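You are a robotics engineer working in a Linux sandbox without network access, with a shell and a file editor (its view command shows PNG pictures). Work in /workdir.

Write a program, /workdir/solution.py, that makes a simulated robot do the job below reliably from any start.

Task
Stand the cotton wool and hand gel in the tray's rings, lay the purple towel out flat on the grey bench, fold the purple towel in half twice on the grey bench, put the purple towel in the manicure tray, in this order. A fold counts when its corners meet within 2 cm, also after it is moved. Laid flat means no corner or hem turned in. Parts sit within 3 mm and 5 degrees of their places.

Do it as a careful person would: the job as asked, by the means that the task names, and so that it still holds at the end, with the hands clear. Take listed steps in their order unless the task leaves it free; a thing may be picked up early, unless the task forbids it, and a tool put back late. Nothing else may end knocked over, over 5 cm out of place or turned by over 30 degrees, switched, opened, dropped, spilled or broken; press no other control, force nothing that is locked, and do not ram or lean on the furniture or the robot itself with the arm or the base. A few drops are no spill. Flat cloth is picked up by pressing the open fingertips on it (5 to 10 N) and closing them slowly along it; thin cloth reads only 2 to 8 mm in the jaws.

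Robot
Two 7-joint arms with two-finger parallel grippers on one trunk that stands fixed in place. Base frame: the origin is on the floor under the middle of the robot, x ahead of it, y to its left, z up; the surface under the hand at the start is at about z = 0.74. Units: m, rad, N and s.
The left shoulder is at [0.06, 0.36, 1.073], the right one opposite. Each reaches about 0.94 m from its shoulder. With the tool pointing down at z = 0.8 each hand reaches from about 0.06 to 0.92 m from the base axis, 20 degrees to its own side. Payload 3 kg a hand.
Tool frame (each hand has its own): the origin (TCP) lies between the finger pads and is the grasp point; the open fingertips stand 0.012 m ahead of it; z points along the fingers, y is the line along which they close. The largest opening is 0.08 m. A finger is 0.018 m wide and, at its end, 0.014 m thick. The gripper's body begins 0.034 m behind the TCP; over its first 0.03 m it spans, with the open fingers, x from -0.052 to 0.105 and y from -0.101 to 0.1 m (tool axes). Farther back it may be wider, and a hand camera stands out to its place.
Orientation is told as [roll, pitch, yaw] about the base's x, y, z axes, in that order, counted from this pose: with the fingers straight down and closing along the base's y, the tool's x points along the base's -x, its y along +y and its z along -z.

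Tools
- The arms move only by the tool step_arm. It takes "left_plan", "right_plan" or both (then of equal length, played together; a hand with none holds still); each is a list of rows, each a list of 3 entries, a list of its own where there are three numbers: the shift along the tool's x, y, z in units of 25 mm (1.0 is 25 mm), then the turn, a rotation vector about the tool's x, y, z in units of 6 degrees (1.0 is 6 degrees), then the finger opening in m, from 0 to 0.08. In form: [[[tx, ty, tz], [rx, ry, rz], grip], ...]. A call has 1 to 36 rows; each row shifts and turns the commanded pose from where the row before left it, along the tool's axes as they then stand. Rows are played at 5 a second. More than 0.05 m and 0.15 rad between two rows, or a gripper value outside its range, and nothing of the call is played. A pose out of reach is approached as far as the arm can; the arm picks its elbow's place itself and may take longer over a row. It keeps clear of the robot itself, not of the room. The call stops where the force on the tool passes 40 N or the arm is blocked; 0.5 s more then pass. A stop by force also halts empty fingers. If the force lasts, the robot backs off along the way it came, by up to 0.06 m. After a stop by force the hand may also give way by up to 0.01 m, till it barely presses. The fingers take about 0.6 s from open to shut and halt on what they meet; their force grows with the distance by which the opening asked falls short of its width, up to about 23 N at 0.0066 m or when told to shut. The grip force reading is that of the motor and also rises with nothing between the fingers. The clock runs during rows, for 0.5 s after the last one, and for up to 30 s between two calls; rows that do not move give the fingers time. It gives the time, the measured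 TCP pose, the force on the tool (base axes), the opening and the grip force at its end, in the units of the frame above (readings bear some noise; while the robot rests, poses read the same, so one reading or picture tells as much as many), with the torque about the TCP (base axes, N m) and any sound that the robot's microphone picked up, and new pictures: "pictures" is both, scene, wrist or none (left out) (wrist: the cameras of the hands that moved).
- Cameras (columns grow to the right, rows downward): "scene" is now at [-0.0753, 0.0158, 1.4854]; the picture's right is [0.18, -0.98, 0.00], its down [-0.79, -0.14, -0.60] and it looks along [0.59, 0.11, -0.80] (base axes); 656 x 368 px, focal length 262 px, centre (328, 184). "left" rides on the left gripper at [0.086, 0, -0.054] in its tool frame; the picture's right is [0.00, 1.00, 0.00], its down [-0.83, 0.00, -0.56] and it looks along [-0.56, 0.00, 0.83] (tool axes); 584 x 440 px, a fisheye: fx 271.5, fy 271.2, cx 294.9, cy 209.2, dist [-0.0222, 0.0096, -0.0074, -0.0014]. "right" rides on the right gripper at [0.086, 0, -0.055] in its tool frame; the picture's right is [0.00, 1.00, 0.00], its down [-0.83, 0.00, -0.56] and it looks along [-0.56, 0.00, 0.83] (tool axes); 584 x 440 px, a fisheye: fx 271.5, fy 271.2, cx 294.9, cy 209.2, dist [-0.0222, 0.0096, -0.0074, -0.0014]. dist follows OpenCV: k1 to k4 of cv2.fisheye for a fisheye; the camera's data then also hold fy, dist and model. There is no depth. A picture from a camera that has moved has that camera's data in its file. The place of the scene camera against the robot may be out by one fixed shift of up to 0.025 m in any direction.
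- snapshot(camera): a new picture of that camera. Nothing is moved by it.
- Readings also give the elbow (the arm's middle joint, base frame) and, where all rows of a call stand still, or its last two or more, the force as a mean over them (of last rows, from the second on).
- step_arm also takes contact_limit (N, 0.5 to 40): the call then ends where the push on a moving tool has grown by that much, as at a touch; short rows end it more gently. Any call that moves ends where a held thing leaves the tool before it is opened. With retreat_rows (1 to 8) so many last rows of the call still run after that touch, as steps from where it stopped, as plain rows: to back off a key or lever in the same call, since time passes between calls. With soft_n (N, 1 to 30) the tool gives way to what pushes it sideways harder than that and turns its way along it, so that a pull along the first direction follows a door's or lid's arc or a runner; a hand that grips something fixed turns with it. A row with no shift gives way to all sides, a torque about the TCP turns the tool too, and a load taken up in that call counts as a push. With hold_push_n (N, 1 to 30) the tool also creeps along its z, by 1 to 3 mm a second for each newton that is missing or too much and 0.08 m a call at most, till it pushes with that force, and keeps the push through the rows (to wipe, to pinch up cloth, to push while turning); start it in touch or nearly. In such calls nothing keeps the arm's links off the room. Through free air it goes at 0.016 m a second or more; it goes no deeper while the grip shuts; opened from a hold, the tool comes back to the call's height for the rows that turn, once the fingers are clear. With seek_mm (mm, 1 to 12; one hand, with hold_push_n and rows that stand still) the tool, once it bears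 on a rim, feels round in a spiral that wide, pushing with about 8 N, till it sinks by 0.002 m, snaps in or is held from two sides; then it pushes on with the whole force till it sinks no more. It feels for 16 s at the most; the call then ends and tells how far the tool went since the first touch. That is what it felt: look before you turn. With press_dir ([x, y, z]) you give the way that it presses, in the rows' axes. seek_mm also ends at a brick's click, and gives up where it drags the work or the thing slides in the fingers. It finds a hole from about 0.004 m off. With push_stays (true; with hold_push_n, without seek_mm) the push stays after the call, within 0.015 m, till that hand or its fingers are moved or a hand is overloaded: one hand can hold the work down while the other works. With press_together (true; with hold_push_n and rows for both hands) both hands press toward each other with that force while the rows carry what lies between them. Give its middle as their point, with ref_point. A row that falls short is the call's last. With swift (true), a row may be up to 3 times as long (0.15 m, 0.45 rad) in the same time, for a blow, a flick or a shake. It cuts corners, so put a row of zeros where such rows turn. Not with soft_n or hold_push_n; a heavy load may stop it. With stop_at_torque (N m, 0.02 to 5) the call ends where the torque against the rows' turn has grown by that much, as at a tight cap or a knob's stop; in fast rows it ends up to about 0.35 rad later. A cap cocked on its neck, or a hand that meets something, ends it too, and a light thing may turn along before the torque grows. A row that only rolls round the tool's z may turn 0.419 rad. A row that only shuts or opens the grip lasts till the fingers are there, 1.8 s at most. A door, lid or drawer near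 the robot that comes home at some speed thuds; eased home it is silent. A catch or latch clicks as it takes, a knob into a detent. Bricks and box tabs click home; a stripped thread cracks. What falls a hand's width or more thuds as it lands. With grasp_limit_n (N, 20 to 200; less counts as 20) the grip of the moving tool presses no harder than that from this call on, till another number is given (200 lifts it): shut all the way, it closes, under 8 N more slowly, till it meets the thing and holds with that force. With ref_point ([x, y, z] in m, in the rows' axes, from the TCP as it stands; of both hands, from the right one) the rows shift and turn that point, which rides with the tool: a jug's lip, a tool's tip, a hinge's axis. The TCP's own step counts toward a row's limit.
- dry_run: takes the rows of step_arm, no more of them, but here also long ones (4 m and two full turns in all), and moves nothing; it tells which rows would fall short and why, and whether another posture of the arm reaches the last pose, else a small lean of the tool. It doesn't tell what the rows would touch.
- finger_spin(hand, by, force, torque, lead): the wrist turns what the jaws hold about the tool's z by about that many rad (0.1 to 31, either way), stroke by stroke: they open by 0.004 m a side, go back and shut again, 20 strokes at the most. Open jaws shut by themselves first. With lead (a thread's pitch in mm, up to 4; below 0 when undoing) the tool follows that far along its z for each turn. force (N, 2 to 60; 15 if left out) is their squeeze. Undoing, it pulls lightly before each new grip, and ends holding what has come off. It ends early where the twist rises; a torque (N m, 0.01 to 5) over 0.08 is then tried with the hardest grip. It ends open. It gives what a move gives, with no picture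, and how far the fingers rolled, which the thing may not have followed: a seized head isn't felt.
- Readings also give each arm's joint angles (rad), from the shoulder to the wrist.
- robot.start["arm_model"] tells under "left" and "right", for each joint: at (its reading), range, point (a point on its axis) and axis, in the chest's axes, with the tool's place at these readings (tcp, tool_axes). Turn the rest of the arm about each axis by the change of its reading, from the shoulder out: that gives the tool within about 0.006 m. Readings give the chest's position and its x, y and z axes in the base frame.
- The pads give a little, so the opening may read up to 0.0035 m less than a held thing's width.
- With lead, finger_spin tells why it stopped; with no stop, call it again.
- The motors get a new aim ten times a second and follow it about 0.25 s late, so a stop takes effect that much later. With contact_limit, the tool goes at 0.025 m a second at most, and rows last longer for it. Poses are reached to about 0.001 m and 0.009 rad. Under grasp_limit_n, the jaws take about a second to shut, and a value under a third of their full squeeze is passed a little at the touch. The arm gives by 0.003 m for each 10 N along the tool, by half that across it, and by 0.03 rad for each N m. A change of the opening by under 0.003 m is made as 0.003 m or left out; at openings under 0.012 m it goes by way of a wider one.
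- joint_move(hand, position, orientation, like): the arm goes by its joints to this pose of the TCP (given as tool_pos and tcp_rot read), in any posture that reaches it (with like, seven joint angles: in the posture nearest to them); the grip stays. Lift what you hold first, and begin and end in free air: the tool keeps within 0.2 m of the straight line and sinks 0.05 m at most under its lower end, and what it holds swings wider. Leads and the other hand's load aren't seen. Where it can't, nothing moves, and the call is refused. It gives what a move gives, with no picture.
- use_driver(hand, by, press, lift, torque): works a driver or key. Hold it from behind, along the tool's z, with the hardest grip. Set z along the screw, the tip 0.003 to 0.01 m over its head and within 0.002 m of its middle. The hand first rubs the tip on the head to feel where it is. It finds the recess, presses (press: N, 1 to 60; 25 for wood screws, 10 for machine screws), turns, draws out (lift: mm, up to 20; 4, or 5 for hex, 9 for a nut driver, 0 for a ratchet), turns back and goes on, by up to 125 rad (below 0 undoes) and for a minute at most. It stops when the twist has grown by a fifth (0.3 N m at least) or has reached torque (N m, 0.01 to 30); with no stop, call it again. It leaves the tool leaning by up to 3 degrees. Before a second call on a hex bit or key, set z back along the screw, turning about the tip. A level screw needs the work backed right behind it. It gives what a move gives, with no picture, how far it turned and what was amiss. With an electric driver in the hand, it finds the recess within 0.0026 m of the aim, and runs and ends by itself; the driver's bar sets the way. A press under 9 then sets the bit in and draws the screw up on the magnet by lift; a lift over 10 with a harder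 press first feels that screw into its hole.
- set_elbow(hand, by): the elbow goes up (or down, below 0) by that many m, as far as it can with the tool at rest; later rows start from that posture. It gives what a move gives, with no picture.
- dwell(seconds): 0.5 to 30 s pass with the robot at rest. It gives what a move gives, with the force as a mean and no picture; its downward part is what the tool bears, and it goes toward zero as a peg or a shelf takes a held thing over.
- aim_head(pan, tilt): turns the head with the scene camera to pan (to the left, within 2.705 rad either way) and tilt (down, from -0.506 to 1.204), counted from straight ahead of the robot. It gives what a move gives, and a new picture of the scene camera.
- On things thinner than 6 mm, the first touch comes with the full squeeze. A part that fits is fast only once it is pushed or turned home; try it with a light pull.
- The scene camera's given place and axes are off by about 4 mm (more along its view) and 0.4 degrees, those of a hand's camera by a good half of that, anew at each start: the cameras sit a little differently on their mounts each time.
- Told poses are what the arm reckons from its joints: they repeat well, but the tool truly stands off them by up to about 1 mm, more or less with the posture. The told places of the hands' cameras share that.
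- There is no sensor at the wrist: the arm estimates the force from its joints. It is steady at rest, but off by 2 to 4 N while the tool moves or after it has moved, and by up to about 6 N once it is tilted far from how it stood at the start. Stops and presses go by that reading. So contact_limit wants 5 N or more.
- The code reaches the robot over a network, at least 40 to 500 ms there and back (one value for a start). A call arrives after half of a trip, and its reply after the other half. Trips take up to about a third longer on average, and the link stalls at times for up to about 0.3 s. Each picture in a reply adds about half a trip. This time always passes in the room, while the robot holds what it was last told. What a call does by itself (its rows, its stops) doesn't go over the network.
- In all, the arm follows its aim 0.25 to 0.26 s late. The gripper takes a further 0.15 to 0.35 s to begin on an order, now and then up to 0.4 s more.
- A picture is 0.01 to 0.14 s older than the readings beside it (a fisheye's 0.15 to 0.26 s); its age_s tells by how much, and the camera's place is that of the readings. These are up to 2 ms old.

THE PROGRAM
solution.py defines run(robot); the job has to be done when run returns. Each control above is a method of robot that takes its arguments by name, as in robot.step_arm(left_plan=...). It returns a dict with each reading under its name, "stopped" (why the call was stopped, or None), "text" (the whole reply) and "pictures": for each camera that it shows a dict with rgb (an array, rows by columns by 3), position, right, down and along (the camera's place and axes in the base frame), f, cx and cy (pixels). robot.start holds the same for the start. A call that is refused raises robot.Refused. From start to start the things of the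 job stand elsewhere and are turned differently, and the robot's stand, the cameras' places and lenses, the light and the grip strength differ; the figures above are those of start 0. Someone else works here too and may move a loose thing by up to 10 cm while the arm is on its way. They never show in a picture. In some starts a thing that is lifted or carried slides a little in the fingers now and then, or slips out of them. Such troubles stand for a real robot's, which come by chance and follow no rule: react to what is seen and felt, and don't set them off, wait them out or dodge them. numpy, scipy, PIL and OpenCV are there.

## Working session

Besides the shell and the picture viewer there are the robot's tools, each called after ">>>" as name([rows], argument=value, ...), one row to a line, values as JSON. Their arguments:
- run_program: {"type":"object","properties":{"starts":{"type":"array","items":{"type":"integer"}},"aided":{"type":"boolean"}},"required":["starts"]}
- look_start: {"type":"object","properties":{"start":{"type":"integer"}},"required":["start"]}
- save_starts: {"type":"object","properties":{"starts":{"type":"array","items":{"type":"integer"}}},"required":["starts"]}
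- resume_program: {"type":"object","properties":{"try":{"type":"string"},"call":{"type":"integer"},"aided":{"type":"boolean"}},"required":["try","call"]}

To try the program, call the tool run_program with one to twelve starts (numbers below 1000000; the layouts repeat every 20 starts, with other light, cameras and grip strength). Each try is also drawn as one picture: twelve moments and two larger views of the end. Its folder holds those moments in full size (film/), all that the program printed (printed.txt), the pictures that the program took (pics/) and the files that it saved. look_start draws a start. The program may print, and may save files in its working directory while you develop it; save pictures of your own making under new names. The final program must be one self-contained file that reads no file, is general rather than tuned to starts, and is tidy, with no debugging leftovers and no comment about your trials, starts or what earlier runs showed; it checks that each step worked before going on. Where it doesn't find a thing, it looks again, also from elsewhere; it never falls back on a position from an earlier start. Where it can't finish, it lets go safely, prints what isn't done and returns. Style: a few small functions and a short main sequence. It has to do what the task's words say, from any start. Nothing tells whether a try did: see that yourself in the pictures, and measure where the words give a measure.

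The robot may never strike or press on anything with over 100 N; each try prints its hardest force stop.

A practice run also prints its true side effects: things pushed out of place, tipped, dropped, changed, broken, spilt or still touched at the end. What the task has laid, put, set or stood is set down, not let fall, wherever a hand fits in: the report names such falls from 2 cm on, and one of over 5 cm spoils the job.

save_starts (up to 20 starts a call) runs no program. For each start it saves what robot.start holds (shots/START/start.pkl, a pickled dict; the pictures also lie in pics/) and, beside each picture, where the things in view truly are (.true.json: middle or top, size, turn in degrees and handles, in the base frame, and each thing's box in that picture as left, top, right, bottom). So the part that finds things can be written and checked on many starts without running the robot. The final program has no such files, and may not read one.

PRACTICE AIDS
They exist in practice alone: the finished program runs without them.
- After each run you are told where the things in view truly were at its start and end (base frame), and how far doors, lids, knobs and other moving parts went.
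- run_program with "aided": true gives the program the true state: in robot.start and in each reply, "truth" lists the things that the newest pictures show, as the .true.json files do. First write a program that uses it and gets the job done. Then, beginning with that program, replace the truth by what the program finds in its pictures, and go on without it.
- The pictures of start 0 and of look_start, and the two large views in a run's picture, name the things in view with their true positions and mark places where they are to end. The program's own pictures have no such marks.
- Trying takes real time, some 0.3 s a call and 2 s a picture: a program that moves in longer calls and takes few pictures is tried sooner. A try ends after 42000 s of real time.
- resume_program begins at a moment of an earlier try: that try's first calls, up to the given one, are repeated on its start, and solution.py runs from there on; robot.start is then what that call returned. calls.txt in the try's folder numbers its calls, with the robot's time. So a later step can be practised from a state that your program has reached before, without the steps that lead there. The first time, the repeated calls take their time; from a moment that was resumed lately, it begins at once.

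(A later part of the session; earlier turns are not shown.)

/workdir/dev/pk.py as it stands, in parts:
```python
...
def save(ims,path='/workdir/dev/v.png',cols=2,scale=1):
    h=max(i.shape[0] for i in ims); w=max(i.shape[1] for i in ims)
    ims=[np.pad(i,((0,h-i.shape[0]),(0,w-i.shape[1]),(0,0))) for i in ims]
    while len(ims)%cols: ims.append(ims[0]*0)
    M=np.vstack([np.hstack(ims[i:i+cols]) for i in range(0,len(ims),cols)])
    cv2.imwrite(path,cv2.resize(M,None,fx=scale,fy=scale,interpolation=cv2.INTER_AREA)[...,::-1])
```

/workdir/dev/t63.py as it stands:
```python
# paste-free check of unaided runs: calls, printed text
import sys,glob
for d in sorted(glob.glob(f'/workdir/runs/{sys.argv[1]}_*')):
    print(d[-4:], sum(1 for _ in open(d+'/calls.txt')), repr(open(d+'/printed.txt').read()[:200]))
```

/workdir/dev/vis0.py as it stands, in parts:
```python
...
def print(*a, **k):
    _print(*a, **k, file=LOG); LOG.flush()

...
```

>>> run_program(starts=[1036,1037,1038,1039,1040,1041,1042,1043,1044,1045,1046,1054])

```text
start 1036: the program ran to its end; ended at 186 s after 75 calls; force stops 0; side effects: none; picture: runs/047_start1036/film.png
truly, at the start (base frame, m): manicure tray middle [0.485, 0.268, 0.75], turned -90.0 degrees; cotton wool jar middle [0.492, 0.481, 0.774], turned -97.0 degrees; hand gel bottle middle [0.402, 0.474, 0.784], turned -60.0 degrees; purple towel middle [0.519, -0.044, 0.761], its own corners [[0.586, -0.026, 0.743], [0.543, 0.051, 0.743], [0.462, 0.066, 0.744], [0.396, -0.163, 0.754]], 31% lying open; grey bench top [0.647, -0.31, 0.74], turned 90.0 degrees; manicure tray top [0.485, 0.224, 0.744], turned 90.0 degrees; yellow powder jar middle [0.611, -0.39, 0.761], turned -90.0 degrees; black powder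 jar middle [0.546, -0.39, 0.761], turned -90.0 degrees; green lacquer bottle middle [0.676, -0.39, 0.774], turned -90.0 degrees; red lacquer bottle middle [0.741, -0.39, 0.774], turned -90.0 degrees; beige powder jar middle [0.611, -0.455, 0.761], turned -90.0 degrees; purple powder jar middle [0.546, -0.455, 0.761], turned -90.0 degrees; orange lacquer bottle middle [0.676, -0.455, 0.774], turned -90.0 degrees; blue lacquer bottle middle [0.741, -0.455, 0.774], turned -90.0 degrees; stepped side middle [0.639, -0.519, 0.801], turned -90.0 degrees
truly, at the end (base frame, m): manicure tray middle [0.485, 0.268, 0.75], turned -90.0 degrees; cotton wool jar middle [0.544, 0.367, 0.778], turned -96.0 degrees; hand gel bottle middle [0.426, 0.367, 0.788], turned -61.0 degrees; purple towel middle [0.486, 0.222, 0.756], its own corners [[0.602, 0.271, 0.76], [0.588, 0.277, 0.767], [0.596, 0.278, 0.747], [0.6, 0.274, 0.755]], 26% lying open; grey bench top [0.647, -0.31, 0.74], turned 90.0 degrees; manicure tray top [0.485, 0.224, 0.744], turned 90.0 degrees; purple powder jar middle [0.546, -0.455, 0.761], turned -90.0 degrees; black powder jar middle [0.546, -0.39, 0.761], turned -90.0 degrees; beige powder jar middle [0.611, -0.455, 0.761], turned -90.0 degrees; stepped side middle [0.639, -0.519, 0.801], turned -90.0 degrees; yellow powder jar middle [0.611, -0.39, 0.761], turned -90.0 degrees; stepped side middle [0.639, -0.571, 0.801], turned -90.0 degrees; slotted block middle [0.639, -0.545, 0.748], turned -90.0 degrees; orange lacquer bottle middle [0.676, -0.455, 0.774], turned -90.0 degrees; silver glitter pot middle [0.551, -0.665, 0.753], turned -90.0 degrees; green lacquer bottle middle [0.676, -0.39, 0.774], turned -90.0 degrees

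start 1037: the program ran to its end; ended at 212 s after 87 calls; force stops 0; side effects: none; picture: runs/047_start1037/film.png
truly, at the start (base frame, m): manicure tray middle [0.476, 0.2, 0.75], turned 90.0 degrees; cotton wool jar middle [0.506, 0.421, 0.774], turned -83.0 degrees; hand gel bottle middle [0.409, 0.426, 0.784], turned -74.0 degrees; purple towel middle [0.472, -0.139, 0.763], its own corners [[0.535, -0.122, 0.743], [0.491, -0.036, 0.743], [0.377, -0.043, 0.744], [0.372, -0.295, 0.753]], 34% lying open; grey bench top [0.647, -0.36, 0.74], turned 90.0 degrees; manicure tray top [0.477, 0.244, 0.744], turned -90.0 degrees; yellow powder jar middle [0.611, -0.44, 0.761], turned -90.0 degrees; green lacquer bottle middle [0.676, -0.44, 0.774], turned -90.0 degrees; black powder jar middle [0.546, -0.44, 0.761], turned -90.0 degrees; red lacquer bottle middle [0.741, -0.44, 0.774], turned -90.0 degrees; beige powder jar middle [0.611, -0.505, 0.761], turned -90.0 degrees; orange lacquer bottle middle [0.676, -0.505, 0.774], turned -90.0 degrees; purple powder jar middle [0.546, -0.505, 0.761], turned -90.0 degrees; blue lacquer bottle middle [0.741, -0.505, 0.774], turned -90.0 degrees; stepped side middle [0.639, -0.569, 0.801], turned -90.0 degrees
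truly, at the end (base frame, m): manicure tray middle [0.476, 0.2, 0.75], turned 90.0 degrees; cotton wool jar middle [0.416, 0.101, 0.778], turned -83.0 degrees; hand gel bottle middle [0.537, 0.101, 0.788], turned -74.0 degrees; purple towel middle [0.475, 0.243, 0.756], its own corners [[0.585, 0.302, 0.76], [0.572, 0.308, 0.766], [0.579, 0.308, 0.747], [0.583, 0.306, 0.755]], 25% lying open; grey bench top [0.647, -0.36, 0.74], turned 90.0 degrees; manicure tray top [0.477, 0.244, 0.744], turned -90.0 degrees; purple powder jar middle [0.546, -0.505, 0.761], turned -90.0 degrees; black powder jar middle [0.546, -0.44, 0.761], turned -90.0 degrees; beige powder jar middle [0.611, -0.505, 0.761], turned -90.0 degrees; yellow powder jar middle [0.611, -0.44, 0.761], turned -90.0 degrees; stepped side middle [0.639, -0.569, 0.801], turned -90.0 degrees; orange lacquer bottle middle [0.676, -0.505, 0.774], turned -90.0 degrees; green lacquer bottle middle [0.676, -0.44, 0.774], turned -90.0 degrees; stepped side middle [0.639, -0.621, 0.801], turned -90.0 degrees; slotted block middle [0.639, -0.595, 0.748], turned -90.0 degrees; silver glitter pot middle [0.551, -0.715, 0.753], turned -90.0 degrees

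start 1038: the program ran to its end; ended at 189 s after 76 calls; force stops 0; side effects: none; picture: runs/047_start1038/film.png
truly, at the start (base frame, m): manicure tray middle [0.509, 0.267, 0.75], turned -95.0 degrees; cotton wool jar middle [0.51, 0.498, 0.774], turned -68.0 degrees; hand gel bottle middle [0.417, 0.498, 0.784], turned -95.0 degrees; purple towel middle [0.515, -0.134, 0.761], its own corners [[0.563, -0.097, 0.743], [0.503, -0.029, 0.743], [0.405, -0.058, 0.745], [0.472, -0.313, 0.753]], 34% lying open; grey bench top [0.647, -0.31, 0.74], turned 90.0 degrees; manicure tray top [0.505, 0.224, 0.744], turned 85.0 degrees; black powder jar middle [0.546, -0.39, 0.761], turned -90.0 degrees; yellow powder jar middle [0.611, -0.39, 0.761], turned -90.0 degrees; green lacquer bottle middle [0.676, -0.39, 0.774], turned -90.0 degrees; purple powder jar middle [0.546, -0.455, 0.761], turned -90.0 degrees; beige powder jar middle [0.611, -0.455, 0.761], turned -90.0 degrees; red lacquer bottle middle [0.741, -0.39, 0.774], turned -90.0 degrees; orange lacquer bottle middle [0.676, -0.455, 0.774], turned -90.0 degrees; stepped side middle [0.639, -0.519, 0.801], turned -90.0 degrees; blue lacquer bottle middle [0.741, -0.455, 0.774], turned -90.0 degrees; slotted block middle [0.639, -0.545, 0.748], turned -90.0 degrees
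truly, at the end (base frame, m): manicure tray middle [0.509, 0.267, 0.75], turned -95.0 degrees; cotton wool jar middle [0.578, 0.362, 0.778], turned -69.0 degrees; hand gel bottle middle [0.459, 0.372, 0.788], turned -95.0 degrees; purple towel middle [0.502, 0.224, 0.756], its own corners [[0.616, 0.277, 0.757], [0.602, 0.285, 0.765], [0.61, 0.28, 0.747], [0.611, 0.281, 0.753]], 26% lying open; grey bench top [0.647, -0.31, 0.74], turned 90.0 degrees; manicure tray top [0.506, 0.224, 0.744], turned 85.0 degrees; purple powder jar middle [0.546, -0.455, 0.761], turned -90.0 degrees; black powder jar middle [0.546, -0.39, 0.761], turned -90.0 degrees; beige powder jar middle [0.611, -0.455, 0.761], turned -90.0 degrees; stepped side middle [0.639, -0.519, 0.801], turned -90.0 degrees; yellow powder jar middle [0.611, -0.39, 0.761], turned -90.0 degrees; stepped side middle [0.639, -0.571, 0.801], turned -90.0 degrees; slotted block middle [0.639, -0.545, 0.748], turned -90.0 degrees; orange lacquer bottle middle [0.676, -0.455, 0.774], turned -90.0 degrees; silver glitter pot middle [0.551, -0.665, 0.753], turned -90.0 degrees; green lacquer bottle middle [0.676, -0.39, 0.774], turned -90.0 degrees

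start 1039: the program ran to its end; ended at 206 s after 74 calls; force stops 0; side effects: none; picture: runs/047_start1039/film.png
truly, at the start (base frame, m): manicure tray middle [0.481, 0.247, 0.75], turned -81.0 degrees; cotton wool jar middle [0.516, 0.472, 0.774], turned -99.0 degrees; hand gel bottle middle [0.404, 0.451, 0.784], turned -84.0 degrees; purple towel middle [0.507, -0.15, 0.762], its own corners [[0.567, -0.121, 0.743], [0.514, -0.049, 0.743], [0.406, -0.062, 0.745], [0.429, -0.32, 0.752]], 35% lying open; grey bench top [0.647, -0.31, 0.74], turned 90.0 degrees; manicure tray top [0.487, 0.204, 0.744], turned 99.0 degrees; black powder jar middle [0.546, -0.39, 0.761], turned -90.0 degrees; yellow powder jar middle [0.611, -0.39, 0.761], turned -90.0 degrees; green lacquer bottle middle [0.676, -0.39, 0.774], turned -90.0 degrees; purple powder jar middle [0.546, -0.455, 0.761], turned -90.0 degrees; beige powder jar middle [0.611, -0.455, 0.761], turned -90.0 degrees; red lacquer bottle middle [0.741, -0.39, 0.774], turned -90.0 degrees; orange lacquer bottle middle [0.676, -0.455, 0.774], turned -90.0 degrees
truly, at the end (base frame, m): manicure tray middle [0.48, 0.247, 0.75], turned -81.0 degrees; cotton wool jar middle [0.523, 0.355, 0.778], turned -99.0 degrees; hand gel bottle middle [0.406, 0.337, 0.788], turned -84.0 degrees; purple towel middle [0.482, 0.205, 0.756], its own corners [[0.578, 0.284, 0.762], [0.567, 0.285, 0.767], [0.576, 0.284, 0.747], [0.579, 0.285, 0.754]], 26% lying open; grey bench top [0.647, -0.31, 0.74], turned 90.0 degrees; manicure tray top [0.487, 0.204, 0.744], turned 99.0 degrees; purple powder jar middle [0.546, -0.455, 0.761], turned -90.0 degrees; black powder jar middle [0.546, -0.39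, 0.761], turned -90.0 degrees; beige powder jar middle [0.611, -0.455, 0.761], turned -90.0 degrees; stepped side middle [0.639, -0.519, 0.801], turned -90.0 degrees; yellow powder jar middle [0.611, -0.39, 0.761], turned -90.0 degrees; stepped side middle [0.639, -0.571, 0.801], turned -90.0 degrees; slotted block middle [0.639, -0.545, 0.748], turned -90.0 degrees; orange lacquer bottle middle [0.676, -0.455, 0.774], turned -90.0 degrees; silver glitter pot middle [0.551, -0.665, 0.753], turned -90.0 degrees; green lacquer bottle middle [0.676, -0.39, 0.774], turned -90.0 degrees

start 1040: the program ran to its end; ended at 211 s after 85 calls; force stops 0; side effects: none; picture: runs/047_start1040/film.png
truly, at the start (base frame, m): manicure tray middle [0.489, 0.246, 0.75], turned -5.0 degrees; cotton wool jar middle [0.528, 0.494, 0.774], turned -118.0 degrees; hand gel bottle middle [0.43, 0.487, 0.784], turned -101.0 degrees; purple towel middle [0.497, -0.038, 0.761], its own corners [[0.565, -0.018, 0.743], [0.523, 0.059, 0.743], [0.428, 0.068, 0.744], [0.375, -0.159, 0.754]], 31% lying open; grey bench top [0.647, -0.31, 0.74], turned 90.0 degrees; manicure tray top [0.532, 0.242, 0.744], turned 175.0 degrees; black powder jar middle [0.546, -0.39, 0.761], turned -90.0 degrees; yellow powder jar middle [0.611, -0.39, 0.761], turned -90.0 degrees; green lacquer bottle middle [0.676, -0.39, 0.774], turned -90.0 degrees; purple powder jar middle [0.546, -0.455, 0.761], turned -90.0 degrees; beige powder jar middle [0.611, -0.455, 0.761], turned -90.0 degrees; red lacquer bottle middle [0.741, -0.39, 0.774], turned -90.0 degrees; orange lacquer bottle middle [0.676, -0.455, 0.774], turned -90.0 degrees
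truly, at the end (base frame, m): manicure tray middle [0.488, 0.246, 0.75], turned -5.0 degrees; cotton wool jar middle [0.393, 0.316, 0.778], turned -117.0 degrees; hand gel bottle middle [0.383, 0.197, 0.788], turned -102.0 degrees; purple towel middle [0.528, 0.237, 0.756], its own corners [[0.579, 0.122, 0.76], [0.581, 0.135, 0.766], [0.587, 0.127, 0.747], [0.582, 0.126, 0.755]], 26% lying open; grey bench top [0.647, -0.31, 0.74], turned 90.0 degrees; manicure tray top [0.532, 0.243, 0.744], turned 175.0 degrees; purple powder jar middle [0.546, -0.455, 0.761], turned -90.0 degrees; black powder jar middle [0.546, -0.39, 0.761], turned -90.0 degrees; beige powder jar middle [0.611, -0.455, 0.761], turned -90.0 degrees; stepped side middle [0.639, -0.519, 0.801], turned -90.0 degrees; yellow powder jar middle [0.611, -0.39, 0.761], turned -90.0 degrees; stepped side middle [0.639, -0.571, 0.801], turned -90.0 degrees; slotted block middle [0.639, -0.545, 0.748], turned -90.0 degrees; orange lacquer bottle middle [0.676, -0.455, 0.774], turned -90.0 degrees; silver glitter pot middle [0.551, -0.665, 0.753], turned -90.0 degrees; green lacquer bottle middle [0.676, -0.39, 0.774], turned -90.0 degrees

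start 1041: the program ran to its end; ended at 188 s after 77 calls; force stops 0; side effects: none; picture: runs/047_start1041/film.png
truly, at the start (base frame, m): manicure tray middle [0.558, 0.272, 0.75], turned -90.0 degrees; cotton wool jar middle [0.533, 0.51, 0.774], turned -100.0 degrees; hand gel bottle middle [0.43, 0.478, 0.784], turned -105.0 degrees; purple towel middle [0.51, -0.133, 0.76], its own corners [[0.564, -0.098, 0.743], [0.498, -0.03, 0.743], [0.402, -0.053, 0.745], [0.455, -0.313, 0.753]], 35% lying open; grey bench top [0.647, -0.31, 0.74], turned 90.0 degrees; manicure tray top [0.559, 0.228, 0.744], turned 90.0 degrees; black powder jar middle [0.546, -0.39, 0.761], turned -90.0 degrees; yellow powder jar middle [0.611, -0.39, 0.761], turned -90.0 degrees; green lacquer bottle middle [0.676, -0.39, 0.774], turned -90.0 degrees; purple powder jar middle [0.546, -0.455, 0.761], turned -90.0 degrees; beige powder jar middle [0.611, -0.455, 0.761], turned -90.0 degrees; red lacquer bottle middle [0.741, -0.39, 0.774], turned -90.0 degrees; orange lacquer bottle middle [0.676, -0.455, 0.774], turned -90.0 degrees; stepped side middle [0.639, -0.519, 0.801], turned -90.0 degrees; blue lacquer bottle middle [0.741, -0.455, 0.774], turned -90.0 degrees; stepped side middle [0.639, -0.571, 0.801], turned -90.0 degrees
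truly, at the end (base frame, m): manicure tray middle [0.558, 0.271, 0.75], turned -90.0 degrees; cotton wool jar middle [0.616, 0.371, 0.778], turned -100.0 degrees; hand gel bottle middle [0.498, 0.371, 0.788], turned -106.0 degrees; purple towel middle [0.557, 0.229, 0.756], its own corners [[0.665, 0.293, 0.758], [0.65, 0.3, 0.765], [0.659, 0.297, 0.747], [0.661, 0.294, 0.753]], 26% lying open; grey bench top [0.647, -0.31, 0.74], turned 90.0 degrees; manicure tray top [0.558, 0.228, 0.744], turned 90.0 degrees; purple powder jar middle [0.546, -0.455, 0.761], turned -90.0 degrees; black powder jar middle [0.546, -0.39, 0.761], turned -90.0 degrees; beige powder jar middle [0.611, -0.455, 0.761], turned -90.0 degrees; stepped side middle [0.639, -0.519, 0.801], turned -90.0 degrees; yellow powder jar middle [0.611, -0.39, 0.761], turned -90.0 degrees; stepped side middle [0.639, -0.571, 0.801], turned -90.0 degrees; slotted block middle [0.639, -0.545, 0.748], turned -90.0 degrees; orange lacquer bottle middle [0.676, -0.455, 0.774], turned -90.0 degrees; silver glitter pot middle [0.551, -0.665, 0.753], turned -90.0 degrees; green lacquer bottle middle [0.676, -0.39, 0.774], turned -90.0 degrees

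start 1042: the program ran to its end; ended at 243 s after 83 calls; force stops 0; side effects: none; picture: runs/047_start1042/film.png
truly, at the start (base frame, m): manicure tray middle [0.559, 0.149, 0.75], turned -6.0 degrees; cotton wool jar middle [0.524, 0.377, 0.774], turned -89.0 degrees; hand gel bottle middle [0.403, 0.398, 0.784], turned -96.0 degrees; purple towel middle [0.475, -0.217, 0.762], its own corners [[0.537, -0.193, 0.743], [0.488, -0.112, 0.743], [0.378, -0.127, 0.752], [0.401, -0.388, 0.753]], 33% lying open; grey bench top [0.647, -0.41, 0.74], turned 90.0 degrees; manicure tray top [0.602, 0.144, 0.744], turned 174.0 degrees; black powder jar middle [0.546, -0.49, 0.761], turned -90.0 degrees; yellow powder jar middle [0.611, -0.49, 0.761], turned -90.0 degrees; green lacquer bottle middle [0.676, -0.49, 0.774], turned -90.0 degrees; purple powder jar middle [0.546, -0.555, 0.761], turned -90.0 degrees; beige powder jar middle [0.611, -0.555, 0.761], turned -90.0 degrees; red lacquer bottle middle [0.741, -0.49, 0.774], turned -90.0 degrees; orange lacquer bottle middle [0.676, -0.555, 0.774], turned -90.0 degrees; blue lacquer bottle middle [0.741, -0.555, 0.774], turned -90.0 degrees; stepped side middle [0.639, -0.619, 0.801], turned -90.0 degrees
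truly, at the end (base frame, m): manicure tray middle [0.559, 0.149, 0.75], turned -6.0 degrees; cotton wool jar middle [0.466, 0.22, 0.778], turned -89.0 degrees; hand gel bottle middle [0.454, 0.101, 0.788], turned -103.0 degrees; purple towel middle [0.601, 0.146, 0.756], its own corners [[0.652, 0.032, 0.757], [0.662, 0.046, 0.766], [0.656, 0.038, 0.747], [0.658, 0.037, 0.755]], 27% lying open; grey bench top [0.647, -0.41, 0.74], turned 90.0 degrees; manicure tray top [0.602, 0.144, 0.744], turned 174.0 degrees; black powder jar middle [0.546, -0.49, 0.761], turned -90.0 degrees; purple powder jar middle [0.546, -0.555, 0.761], turned -90.0 degrees; yellow powder jar middle [0.611, -0.49, 0.761], turned -90.0 degrees; beige powder jar middle [0.611, -0.555, 0.761], turned -90.0 degrees; green lacquer bottle middle [0.676, -0.49, 0.774], turned -90.0 degrees; stepped side middle [0.639, -0.619, 0.801], turned -90.0 degrees; orange lacquer bottle middle [0.676, -0.555, 0.774], turned -90.0 degrees; stepped side middle [0.639, -0.671, 0.801], turned -90.0 degrees; slotted block middle [0.639, -0.645, 0.748], turned -90.0 degrees; red lacquer bottle middle [0.741, -0.49, 0.774], turned -90.0 degrees

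start 1043: the program ran to its end; ended at 197 s after 84 calls; force stops 0; side effects: none; picture: runs/047_start1043/film.png
truly, at the start (base frame, m): manicure tray middle [0.504, 0.308, 0.75], turned -96.0 degrees; cotton wool jar middle [0.5, 0.557, 0.774], turned -74.0 degrees; hand gel bottle middle [0.411, 0.505, 0.784], turned -104.0 degrees; purple towel middle [0.499, -0.025, 0.761], its own corners [[0.56, 0.004, 0.743], [0.517, 0.081, 0.743], [0.413, 0.075, 0.745], [0.415, -0.188, 0.753]], 33% lying open; grey bench top [0.647, -0.26, 0.74], turned 90.0 degrees; manicure tray top [0.5, 0.265, 0.744], turned 84.0 degrees; black powder jar middle [0.546, -0.34, 0.761], turned -90.0 degrees; yellow powder jar middle [0.611, -0.34, 0.761], turned -90.0 degrees; green lacquer bottle middle [0.676, -0.34, 0.774], turned -90.0 degrees; purple powder jar middle [0.546, -0.405, 0.761], turned -90.0 degrees; beige powder jar middle [0.611, -0.405, 0.761], turned -90.0 degrees; red lacquer bottle middle [0.741, -0.34, 0.774], turned -90.0 degrees; orange lacquer bottle middle [0.676, -0.405, 0.774], turned -90.0 degrees
truly, at the end (base frame, m): manicure tray middle [0.504, 0.308, 0.75], turned -96.0 degrees; cotton wool jar middle [0.572, 0.401, 0.778], turned -81.0 degrees; hand gel bottle middle [0.454, 0.414, 0.788], turned -105.0 degrees; purple towel middle [0.496, 0.264, 0.756], its own corners [[0.611, 0.318, 0.76], [0.599, 0.319, 0.766], [0.608, 0.316, 0.747], [0.609, 0.314, 0.754]], 26% lying open; grey bench top [0.647, -0.26, 0.74], turned 90.0 degrees; manicure tray top [0.5, 0.265, 0.744], turned 84.0 degrees; purple powder jar middle [0.546, -0.405, 0.761], turned -90.0 degrees; stepped side middle [0.639, -0.469, 0.801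], turned -90.0 degrees; stepped side middle [0.639, -0.521, 0.801], turned -90.0 degrees; beige powder jar middle [0.611, -0.405, 0.761], turned -90.0 degrees; black powder jar middle [0.546, -0.34, 0.761], turned -90.0 degrees; silver glitter pot middle [0.551, -0.615, 0.753], turned -90.0 degrees; slotted block middle [0.639, -0.495, 0.748], turned -90.0 degrees; yellow powder jar middle [0.611, -0.34, 0.761], turned -90.0 degrees; orange lacquer bottle middle [0.676, -0.405, 0.774], turned -90.0 degrees; gold glitter pot middle [0.551, -0.685, 0.753], turned -90.0 degrees

start 1044: the program ran to its end; ended at 188 s after 76 calls; force stops 0; side effects: none; picture: runs/047_start1044/film.png
truly, at the start (base frame, m): manicure tray middle [0.477, 0.251, 0.75], turned -93.0 degrees; cotton wool jar middle [0.539, 0.506, 0.774], turned -76.0 degrees; hand gel bottle middle [0.425, 0.469, 0.784], turned -102.0 degrees; purple towel middle [0.506, -0.052, 0.761], its own corners [[0.56, -0.017, 0.743], [0.492, 0.046, 0.743], [0.395, 0.027, 0.748], [0.457, -0.232, 0.75]], 33% lying open; grey bench top [0.647, -0.31, 0.74], turned 90.0 degrees; manicure tray top [0.475, 0.208, 0.744], turned 87.0 degrees; yellow powder jar middle [0.611, -0.39, 0.761], turned -90.0 degrees; black powder jar middle [0.546, -0.39, 0.761], turned -90.0 degrees; green lacquer bottle middle [0.676, -0.39, 0.774], turned -90.0 degrees; red lacquer bottle middle [0.741, -0.39, 0.774], turned -90.0 degrees; beige powder jar middle [0.611, -0.455, 0.761], turned -90.0 degrees; purple powder jar middle [0.546, -0.455, 0.761], turned -90.0 degrees; orange lacquer bottle middle [0.676, -0.455, 0.774], turned -90.0 degrees; blue lacquer bottle middle [0.741, -0.455, 0.774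], turned -90.0 degrees; stepped side middle [0.639, -0.519, 0.801], turned -90.0 degrees
truly, at the end (base frame, m): manicure tray middle [0.477, 0.251, 0.75], turned -93.0 degrees; cotton wool jar middle [0.541, 0.347, 0.778], turned -75.0 degrees; hand gel bottle middle [0.422, 0.354, 0.788], turned -102.0 degrees; purple towel middle [0.472, 0.208, 0.756], its own corners [[0.587, 0.262, 0.76], [0.573, 0.266, 0.766], [0.581, 0.262, 0.747], [0.582, 0.263, 0.755]], 26% lying open; grey bench top [0.647, -0.31, 0.74], turned 90.0 degrees; manicure tray top [0.475, 0.208, 0.744], turned 87.0 degrees; purple powder jar middle [0.546, -0.455, 0.761], turned -90.0 degrees; black powder jar middle [0.546, -0.39, 0.761], turned -90.0 degrees; beige powder jar middle [0.611, -0.455, 0.761], turned -90.0 degrees; stepped side middle [0.639, -0.519, 0.801], turned -90.0 degrees; yellow powder jar middle [0.611, -0.39, 0.761], turned -90.0 degrees; stepped side middle [0.639, -0.571, 0.801], turned -90.0 degrees; slotted block middle [0.639, -0.545, 0.748], turned -90.0 degrees; orange lacquer bottle middle [0.676, -0.455, 0.774], turned -90.0 degrees; silver glitter pot middle [0.551, -0.665, 0.753], turned -90.0 degrees; green lacquer bottle middle [0.676, -0.39, 0.774], turned -90.0 degrees

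start 1045: the program ran to its end; ended at 221 s after 83 calls; force stops 0; side effects: none; picture: runs/047_start1045/film.png
truly, at the start (base frame, m): manicure tray middle [0.454, 0.253, 0.75], turned -174.0 degrees; cotton wool jar middle [0.509, 0.51, 0.774], turned -90.0 degrees; hand gel bottle middle [0.419, 0.483, 0.784], turned -100.0 degrees; purple towel middle [0.456, -0.128, 0.76], its own corners [[0.514, -0.091, 0.743], [0.459, -0.02, 0.743], [0.356, -0.043, 0.744], [0.396, -0.303, 0.752]], 34% lying open; grey bench top [0.647, -0.31, 0.74], turned 90.0 degrees; manicure tray top [0.41, 0.248, 0.744], turned 6.0 degrees; black powder jar middle [0.546, -0.39, 0.761], turned -90.0 degrees; yellow powder jar middle [0.611, -0.39, 0.761], turned -90.0 degrees; green lacquer bottle middle [0.676, -0.39, 0.774], turned -90.0 degrees; purple powder jar middle [0.546, -0.455, 0.761], turned -90.0 degrees; red lacquer bottle middle [0.741, -0.39, 0.774], turned -90.0 degrees; beige powder jar middle [0.611, -0.455, 0.761], turned -90.0 degrees; orange lacquer bottle middle [0.676, -0.455, 0.774], turned -90.0 degrees; blue lacquer bottle middle [0.741, -0.455, 0.774], turned -90.0 degrees; stepped side middle [0.639, -0.519, 0.801], turned -90.0 degrees; slotted block middle [0.639, -0.545, 0.748], turned -90.0 degrees
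truly, at the end (base frame, m): manicure tray middle [0.453, 0.253, 0.75], turned -174.0 degrees; cotton wool jar middle [0.558, 0.205, 0.778], turned -90.0 degrees; hand gel bottle middle [0.546, 0.325, 0.788], turned -101.0 degrees; purple towel middle [0.41, 0.253, 0.756], its own corners [[0.485, 0.155, 0.76], [0.483, 0.164, 0.766], [0.491, 0.161, 0.747], [0.486, 0.157, 0.754]], 26% lying open; grey bench top [0.647, -0.31, 0.74], turned 90.0 degrees; manicure tray top [0.41, 0.248, 0.744], turned 6.0 degrees; purple powder jar middle [0.546, -0.455, 0.761], turned -90.0 degrees; black powder jar middle [0.546, -0.39, 0.761], turned -90.0 degrees; beige powder jar middle [0.611, -0.455, 0.761], turned -90.0 degrees; stepped side middle [0.639, -0.519, 0.801], turned -90.0 degrees; yellow powder jar middle [0.611, -0.39, 0.761], turned -90.0 degrees; stepped side middle [0.639, -0.571, 0.801], turned -90.0 degrees; slotted block middle [0.639, -0.545, 0.748], turned -90.0 degrees; orange lacquer bottle middle [0.676, -0.455, 0.774], turned -90.0 degrees; silver glitter pot middle [0.551, -0.665, 0.753], turned -90.0 degrees; green lacquer bottle middle [0.676, -0.39, 0.774], turned -90.0 degrees

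start 1046: the program ran to its end; ended at 239 s after 87 calls; force stops 0; side effects: none; picture: runs/047_start1046/film.png
truly, at the start (base frame, m): manicure tray middle [0.557, 0.162, 0.75], turned -89.0 degrees; cotton wool jar middle [0.534, 0.402, 0.774], turned -88.0 degrees; hand gel bottle middle [0.409, 0.374, 0.784], turned -86.0 degrees; purple towel middle [0.527, -0.268, 0.761], its own corners [[0.584, -0.23, 0.743], [0.516, -0.168, 0.743], [0.412, -0.191, 0.761], [0.474, -0.444, 0.753]], 33% lying open; grey bench top [0.647, -0.41, 0.74], turned 90.0 degrees; manicure tray top [0.557, 0.119, 0.744], turned 91.0 degrees; black powder jar middle [0.546, -0.49, 0.761], turned -90.0 degrees; yellow powder jar middle [0.611, -0.49, 0.761], turned -90.0 degrees; green lacquer bottle middle [0.676, -0.49, 0.774], turned -90.0 degrees; purple powder jar middle [0.546, -0.555, 0.761], turned -90.0 degrees; beige powder jar middle [0.611, -0.555, 0.761], turned -90.0 degrees; red lacquer bottle middle [0.741, -0.49, 0.774], turned -90.0 degrees; orange lacquer bottle middle [0.676, -0.555, 0.774], turned -90.0 degrees; blue lacquer bottle middle [0.741, -0.555, 0.774], turned -90.0 degrees; stepped side middle [0.639, -0.619, 0.801], turned -90.0 degrees
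truly, at the end (base frame, m): manicure tray middle [0.556, 0.162, 0.75], turned -89.0 degrees; cotton wool jar middle [0.614, 0.264, 0.778], turned -88.0 degrees; hand gel bottle middle [0.493, 0.261, 0.788], turned -68.0 degrees; purple towel middle [0.553, 0.121, 0.755], its own corners [[0.664, 0.184, 0.761], [0.649, 0.186, 0.766], [0.655, 0.186, 0.747], [0.659, 0.185, 0.755]], 25% lying open; grey bench top [0.647, -0.41, 0.74], turned 90.0 degrees; manicure tray top [0.557, 0.119, 0.744], turned 91.0 degrees; black powder jar middle [0.546, -0.49, 0.761], turned -90.0 degrees; purple powder jar middle [0.546, -0.555, 0.761], turned -90.0 degrees; yellow powder jar middle [0.611, -0.49, 0.761], turned -90.0 degrees; beige powder jar middle [0.611, -0.555, 0.761], turned -90.0 degrees; green lacquer bottle middle [0.676, -0.49, 0.774], turned -90.0 degrees; stepped side middle [0.639, -0.619, 0.801], turned -90.0 degrees; orange lacquer bottle middle [0.676, -0.555, 0.774], turned -90.0 degrees; stepped side middle [0.639, -0.671, 0.801], turned -90.0 degrees; slotted block middle [0.639, -0.645, 0.748], turned -90.0 degrees; red lacquer bottle middle [0.741, -0.49, 0.774], turned -90.0 degrees

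start 1054: the program ran to its end; ended at 206 s after 77 calls; force stops 0; side effects: none; picture: runs/047_start1054/film.png
truly, at the start (base frame, m): manicure tray middle [0.492, 0.364, 0.75], turned -87.0 degrees; cotton wool jar middle [0.52, 0.597, 0.774], turned -116.0 degrees; hand gel bottle middle [0.422, 0.597, 0.784], turned -74.0 degrees; purple towel middle [0.518, 0.023, 0.762], its own corners [[0.58, 0.051, 0.743], [0.525, 0.125, 0.743], [0.426, 0.116, 0.744], [0.433, -0.142, 0.753]], 35% lying open; grey bench top [0.647, -0.21, 0.74], turned 90.0 degrees; manicure tray top [0.494, 0.321, 0.744], turned 93.0 degrees; yellow powder jar middle [0.611, -0.29, 0.761], turned -90.0 degrees; green lacquer bottle middle [0.676, -0.29, 0.774], turned -90.0 degrees; black powder jar middle [0.546, -0.29, 0.761], turned -90.0 degrees; red lacquer bottle middle [0.741, -0.29, 0.774], turned -90.0 degrees
truly, at the end (base frame, m): manicure tray middle [0.492, 0.364, 0.75], turned -87.0 degrees; cotton wool jar middle [0.544, 0.468, 0.778], turned -115.0 degrees; hand gel bottle middle [0.426, 0.461, 0.788], turned -74.0 degrees; purple towel middle [0.493, 0.319, 0.756], its own corners [[0.602, 0.381, 0.76], [0.59, 0.385, 0.765], [0.599, 0.383, 0.747], [0.599, 0.383, 0.755]], 26% lying open; grey bench top [0.647, -0.21, 0.74], turned 90.0 degrees; manicure tray top [0.494, 0.321, 0.744], turned 93.0 degrees; silver glitter pot middle [0.551, -0.565, 0.753], turned -90.0 degrees; purple powder jar middle [0.546, -0.355, 0.761], turned -90.0 degrees; stepped side middle [0.639, -0.471, 0.801], turned -90.0 degrees; stepped side middle [0.639, -0.419, 0.801], turned -90.0 degrees; beige powder jar middle [0.611, -0.355, 0.761], turned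 -90.0 degrees; gold glitter pot middle [0.551, -0.635, 0.753], turned -90.0 degrees; slotted block middle [0.639, -0.445, 0.748], turned -90.0 degrees; black powder jar middle [0.546, -0.29, 0.761], turned -90.0 degrees; orange lacquer bottle middle [0.676, -0.355, 0.774], turned -90.0 degrees; yellow powder jar middle [0.611, -0.29, 0.761], turned -90.0 degrees
```

```bash
cd /workdir; python3 dev/t63.py 047; python3 - <<'EOF'
import numpy as np, itertools
D={
1036:([0.485,0.268,-90],[0.544,0.367],[0.426,0.367],[[0.602,0.271,0.76],[0.588,0.277,0.767],[0.596,0.278,0.747],[0.6,0.274,0.755]]),
1037:([0.476,0.2,90],[0.416,0.101],[0.537,0.101],[[0.585,0.302,0.76],[0.572,0.308,0.766],[0.579,0.308,0.747],[0.583,0.306,0.755]]),
1038:([0.509,0.267,-95],[0.578,0.362],[0.459,0.372],[[0.616,0.277,0.757],[0.602,0.285,0.765],[0.61,0.28,0.747],[0.611,0.281,0.753]]),
1039:([0.48,0.247,-81],[0.523,0.355],[0.406,0.337],[[0.578,0.284,0.762],[0.567,0.285,0.767],[0.576,0.284,0.747],[0.579,0.285,0.754]]),
1040:([0.488,0.246,-5],[0.393,0.316],[0.383,0.197],[[0.579,0.122,0.76],[0.581,0.135,0.766],[0.587,0.127,0.747],[0.582,0.126,0.755]]),
1041:([0.558,0.271,-90],[0.616,0.371],[0.498,0.371],[[0.665,0.293,0.758],[0.65,0.3,0.765],[0.659,0.297,0.747],[0.661,0.294,0.753]]),
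1042:([0.559,0.149,-6],[0.466,0.22],[0.454,0.101],[[0.652,0.032,0.757],[0.662,0.046,0.766],[0.656,0.038,0.747],[0.658,0.037,0.755]]),
1043:([0.504,0.308,-96],[0.572,0.401],[0.454,0.414],[[0.611,0.318,0.76],[0.599,0.319,0.766],[0.608,0.316,0.747],[0.609,0.314,0.754]]),
1044:([0.477,0.251,-93],[0.541,0.347],[0.422,0.354],[[0.587,0.262,0.76],[0.573,0.266,0.766],[0.581,0.262,0.747],[0.582,0.263,0.755]]),
1045:([0.453,0.253,-174],[0.558,0.205],[0.546,0.325],[[0.485,0.155,0.76],[0.483,0.164,0.766],[0.491,0.161,0.747],[0.486,0.157,0.754]]),
1046:([0.556,0.162,-89],[0.614,0.264],[0.493,0.261],[[0.664,0.184,0.761],[0.649,0.186,0.766],[0.655,0.186,0.747],[0.659,0.185,0.755]]),
1054:([0.492,0.364,-87],[0.544,0.468],[0.426,0.461],[[0.602,0.381,0.76],[0.59,0.385,0.765],[0.599,0.383,0.747],[0.599,0.383,0.755]]),
}
for s,(t,j,g,c) in D.items():
    c=np.array(c); a=np.radians(t[2]); R=np.array([[np.cos(a),np.sin(a)],[-np.sin(a),np.cos(a)]])
    h=max(np.linalg.norm((p-q)[:2]) for p,q in itertools.combinations(c,2)); d=max(np.linalg.norm(p-q) for p,q in itertools.combinations(c,2))
    print(s,'level %.1f  3D %.1f'%(h*1e3,d*1e3),'jar',np.round(R@(np.array(j)-t[:2])*1e3,1),'gel',np.round(R@(np.array(g)-t[:2])*1e3,1))
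EOF
python3 dev/t64.py $(for s in 1036 1037 1038 1039 1040 1041 1042 1043 1044 1045 1046 1054; do echo 047:$s:6; done); python3 -c "
from PIL import Image
Image.open('dev/v.png').resize((1200,1400)).save('dev/v.png')"; cat runs/047_start1037/calls.txt | cut -c1-110 | head -60; md5sum solution.py runs/047_start1054/solution.py
```

```text
1036 75 ''
1037 87 ''
1038 76 ''
1039 74 ''
1040 85 ''
1041 77 ''
1042 83 ''
1043 84 ''
1044 76 ''
1045 83 ''
1046 87 ''
1054 77 ''
1036 level 15.2  3D 21.6 jar [-99.  59.] gel [-99. -59.]
1037 level 14.3  3D 20.2 jar [-99.  60.] gel [-99. -61.]
1038 level 16.1  3D 20.3 jar [-100.7   60.5] gel [-100.2  -59. ]
1039 level 12.0  3D 22.0 jar [-99.9  59.4] gel [-100.5  -59. ]
1040 level 13.2  3D 21.5 jar [-100.7   61.5] gel [-100.3  -58. ]
1041 level 16.6  3D 20.3 jar [-100.   58.] gel [-100.  -60.]
1042 level 17.2  3D 21.5 jar [-99.9  60.9] gel [-99.4 -58.7]
1043 level 12.0  3D 21.2 jar [-99.6  57.9] gel [-100.2  -60.8]
1044 level 14.6  3D 21.0 jar [-99.2  58.9] gel [-100.   -60.3]
1045 level 9.2  3D 20.8 jar [-99.4  58.7] gel [-100.   -61.9]
1046 level 15.1  3D 19.9 jar [-101.    59.8] gel [-100.1  -61.3]
1054 level 12.6  3D 20.2 jar [-101.1   57.4] gel [-100.3  -60.8]
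1 2.9 s step_arm
2 5.4 s step_arm
3 8.2 s step_arm
4 13.8 s step_arm
5 17.4 s step_arm
6 19.3 s step_arm
7 20.6 s step_arm
8 21.8 s step_arm
9 23.0 s step_arm
10 24.2 s step_arm
11 25.5 s step_arm
12 26.7 s step_arm
13 27.9 s step_arm
14 29.2 s step_arm
15 30.4 s step_arm
16 31.9 s step_arm
17 33.8 s step_arm
18 35.6 s step_arm
19 41.4 s step_arm
20 43.8 s step_arm
21 45.1 s step_arm
22 47.5 s step_arm
23 50.0 s step_arm
24 52.8 s step_arm
25 58.5 s step_arm
26 62.2 s step_arm
27 64.4 s step_arm
28 65.6 s step_arm
29 66.8 s step_arm
30 68.0 s step_arm
31 69.3 s step_arm
32 70.5 s step_arm
33 71.7 s step_arm
34 73.0 s step_arm
35 74.2 s step_arm
36 75.4 s step_arm
37 76.6 s step_arm
38 78.3 s step_arm
39 80.0 s step_arm
40 86.0 s step_arm
41 88.6 s step_arm
42 92.2 s step_arm
43 95.8 s step_arm
44 99.5 s step_arm
45 100.7 s step_arm
46 102.7 s step_arm
47 103.8 s step_arm
48 109.2 s step_arm
49 115.2 s step_arm
50 116.4 s step_arm
51 118.8 s step_arm
52 122.0 s step_arm
53 126.6 s step_arm
54 128.6 s step_arm
55 129.7 s step_arm
56 132.4 s step_arm
57 133.6 s step_arm
58 136.8 s step_arm
59 138.6 s step_arm
60 141.6 s step_arm
3e48e0c50a75d084b368489aa8507234  solution.py
3e48e0c50a75d084b368489aa8507234  runs/047_start1054/solution.py
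```

View /workdir/dev/v.png

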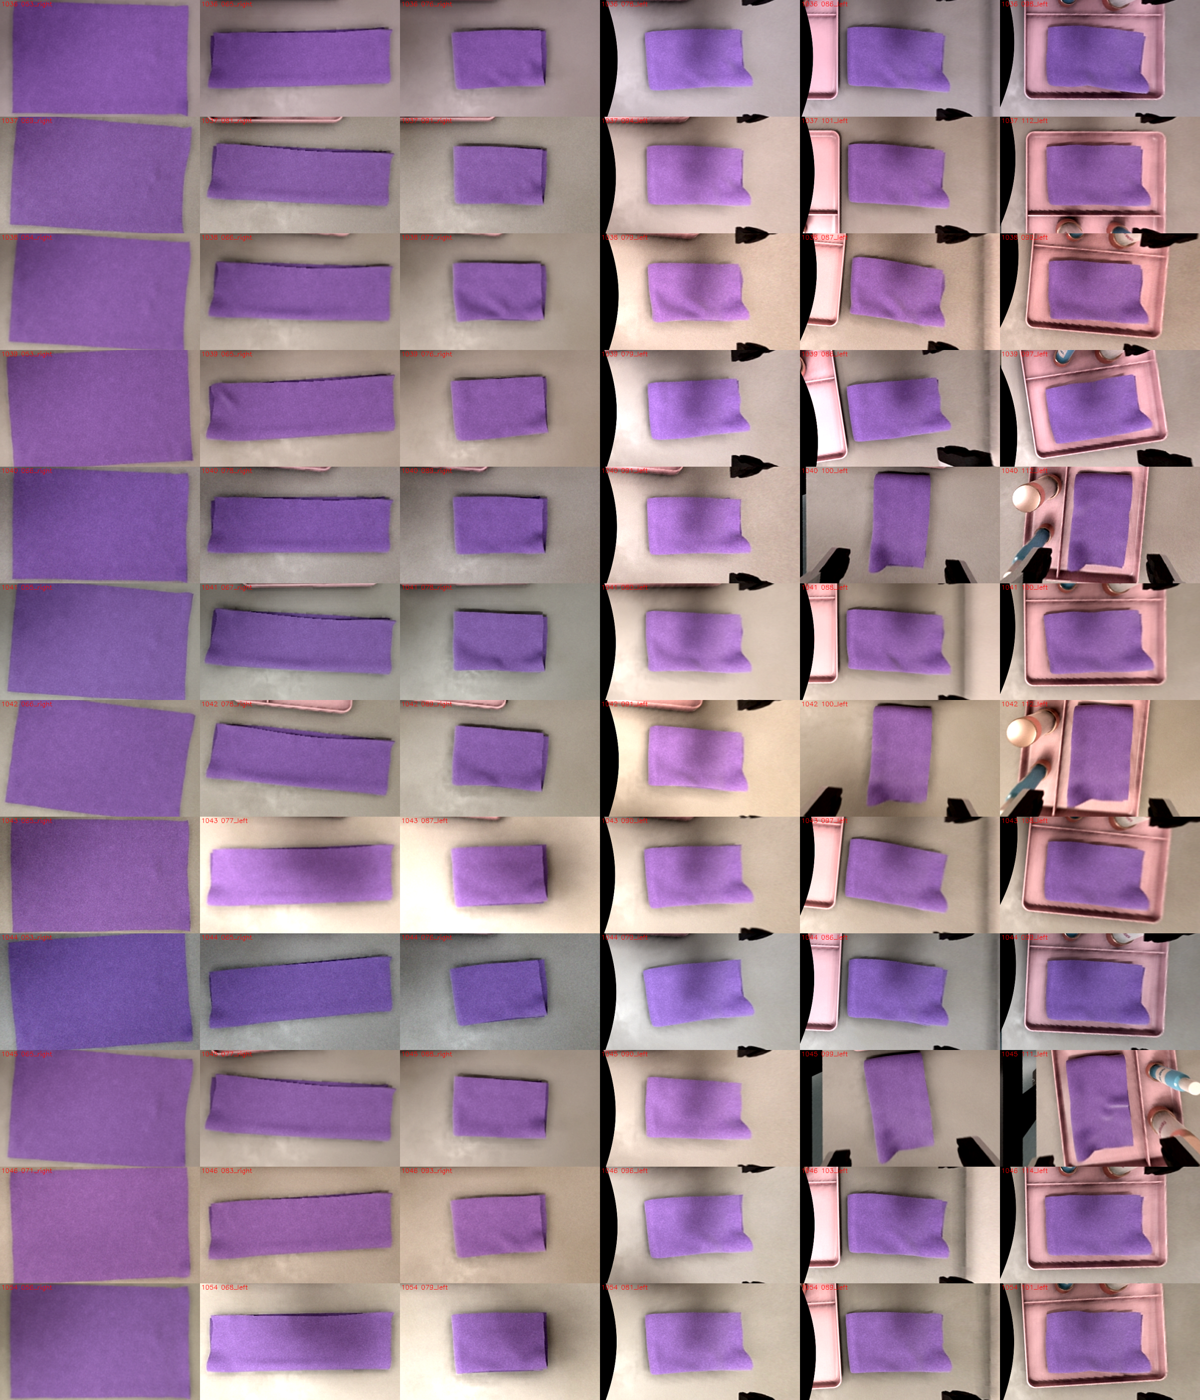

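```bash
cd /workdir; python3 - <<'EOF'
import glob,json
for d in sorted(glob.glob('runs/046_*')+glob.glob('runs/047_*')):
    s=''
    for f in sorted(glob.glob(d+'/pics/*.json')):
        if 'scene' in f or 'true' in f or '/000_' in f: continue
        z=json.load(open(f))['position'][2]
        if 'right' in f: s+='|'; break
        s+= 'S' if z>1.12 else 'l' if z>0.915 and z<1.0 and 0 else ('%d '%round((z-.74)*1000))
    print(d[-4:],s)
EOF
```

```text
1024 S|
1025 S|
1026 S|
1027 S|
1028 S|
1029 S|
1030 S|
1031 S|
1032 S|
1033 S|
1034 S|
1035 S|
1036 S|
1037 S|
1038 S|
1039 S|
1040 S|
1041 S|
1042 S|
1043 S|
1044 S|
1045 S|
1046 S|
1054 S|
```

```bash
cd /workdir; python3 - <<'EOF'
import glob,json
for d in sorted(glob.glob('runs/046_*')+glob.glob('runs/047_*')):
    s=''
    for f in sorted(glob.glob(d+'/pics/*.json')):
        if 'scene' in f or 'true' in f or '/000_' in f: continue
        z=json.load(open(f))['position'][2]
        if 'right' in f:
            if abs(z-1.12)<.006: s+='|'; break
            continue
        s+= ' S ' if z>1.12 else '%d,'%round((z-.74)*1000)
    print(d[-4:],s)
EOF
```

```text
1024  S 188,239,167,96,123,123,123,123,123, S 238, S 188,239,187,114,141,140,140,139, S 239,274,|
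1025  S 188,239,168,97,123,124,123,124,123,124,123,124,123, S 239, S 188,238,188,114,141,141,141,141,151,150,150, S 238,274,|
1026  S 188,239,167,96,124,123,123,123,124,123, S 238, S 190,238,188,113,141,141,141,141, S 188,238,189,114,140,141,141,141, S 239,273,|
1027  S 188,239,167,96,124,123,123,123,123,124, S 238, S 189,238,188,113,141,140,141,140,140, S 238,273,|
1028  S 188,238,167, S 188,238,168,96,123,124,124,123, S 238, S 190,238,188,113,141,141,141,140,140, S 239,274,|
1029  S 188,239,167,96,124,124,124,124, S 239, S 188,238,192,119,145,145,144,145,144, S 239,274,|
1030  S 188,238,167,97,124,123,122,124,124, S 238, S 189,238,186,113,140,140,139,140, S 239,275,|
1031  S 189,238,167,96,124,122,124,122,124, S 238, S 189,239,196,121,149,149,148,148,148, S 239,274,|
1032  S 189,238,168,97,124,123,124,124, S 238, S 189,238,187,113,141,140,140,141, S 239,274,|
1033  S 188,238,168,97,123,125,123,124,124,123, S 239, S 189,238,187,114,140,140,140,140,140, S 238,274,|
1034  S 188,239,167, S 188,239,167,97,123,123,123,123, S 239, S 188,239,188,113,141,140,140,141,141, S 238,274,|
1035  S 188,238,168,96,123,124,124,124, S 239, S 187,238,188,113,141,140,140,140,140, S 239,274,|
1036  S 189,238,167,96,123,124,124,123,124, S 239, S 189,238,188,114,141,141,140,141, S 239,274,|
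1037  S 189,239,167,96,123,123,123,123,123,122,123,123,124,123, S 238,238, S 189,239,187,114,140,141,141,140,141,141,141,140,141,140, S 238,276,|
1038  S 189,238,168,96,123,124,124,123,124, S 238, S 189,238,187,114,141,140,141,140,140, S 239,274,|
1039  S 187,238,166,96,123,122,123,122, S 238, S 187,238,186,112,139,138,140,139, S 238,273,|
1040  S 188,239,168,97,124,123,124,123,123,124,124,123, S 238, S 188,238,189,113,140,140,140,140,140,140,140,140,140,140, S 239,274,|
1041  S 188,238,168,96,124,124,123,123,124,123, S 239, S 188,238,188,114,140,141,141,140,141, S 238,273,|
1042  S 188,237,167,97,123,123,123,123,124,124, S 238, S 187,239,188,115,141,141,140,140,142,141,141,141,141,141, S 240,274,|
1043  S 189,239,167, S 189,239,167,96,124,123,123,124,123,124,123,124, S 238, S 188,238,188,114,140,140,140,140, S 238,274,|
1044  S 188,238,167,96,123,123,124,124,123, S 238, S 189,237,188,113,140,140,140,141, S 238,274,|
1045  S 188,239,168,96,123,123,122,124,123,124,123,123,123, S 238, S 189,239,188,114,141,141,140,141,141,141,140, S 238,275,|
1046  S 188,238,167,96,123,123,122,124,122,124, S 238, S 188,238,187,113,140, S 188,238,187,113,141,140,140,147,149, S 239,272,|
1054  S 189,239,167,97,124,125,124,125,124, S 239, S 189,238,187,113,140,140,139,141,140, S 239,274,|
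```

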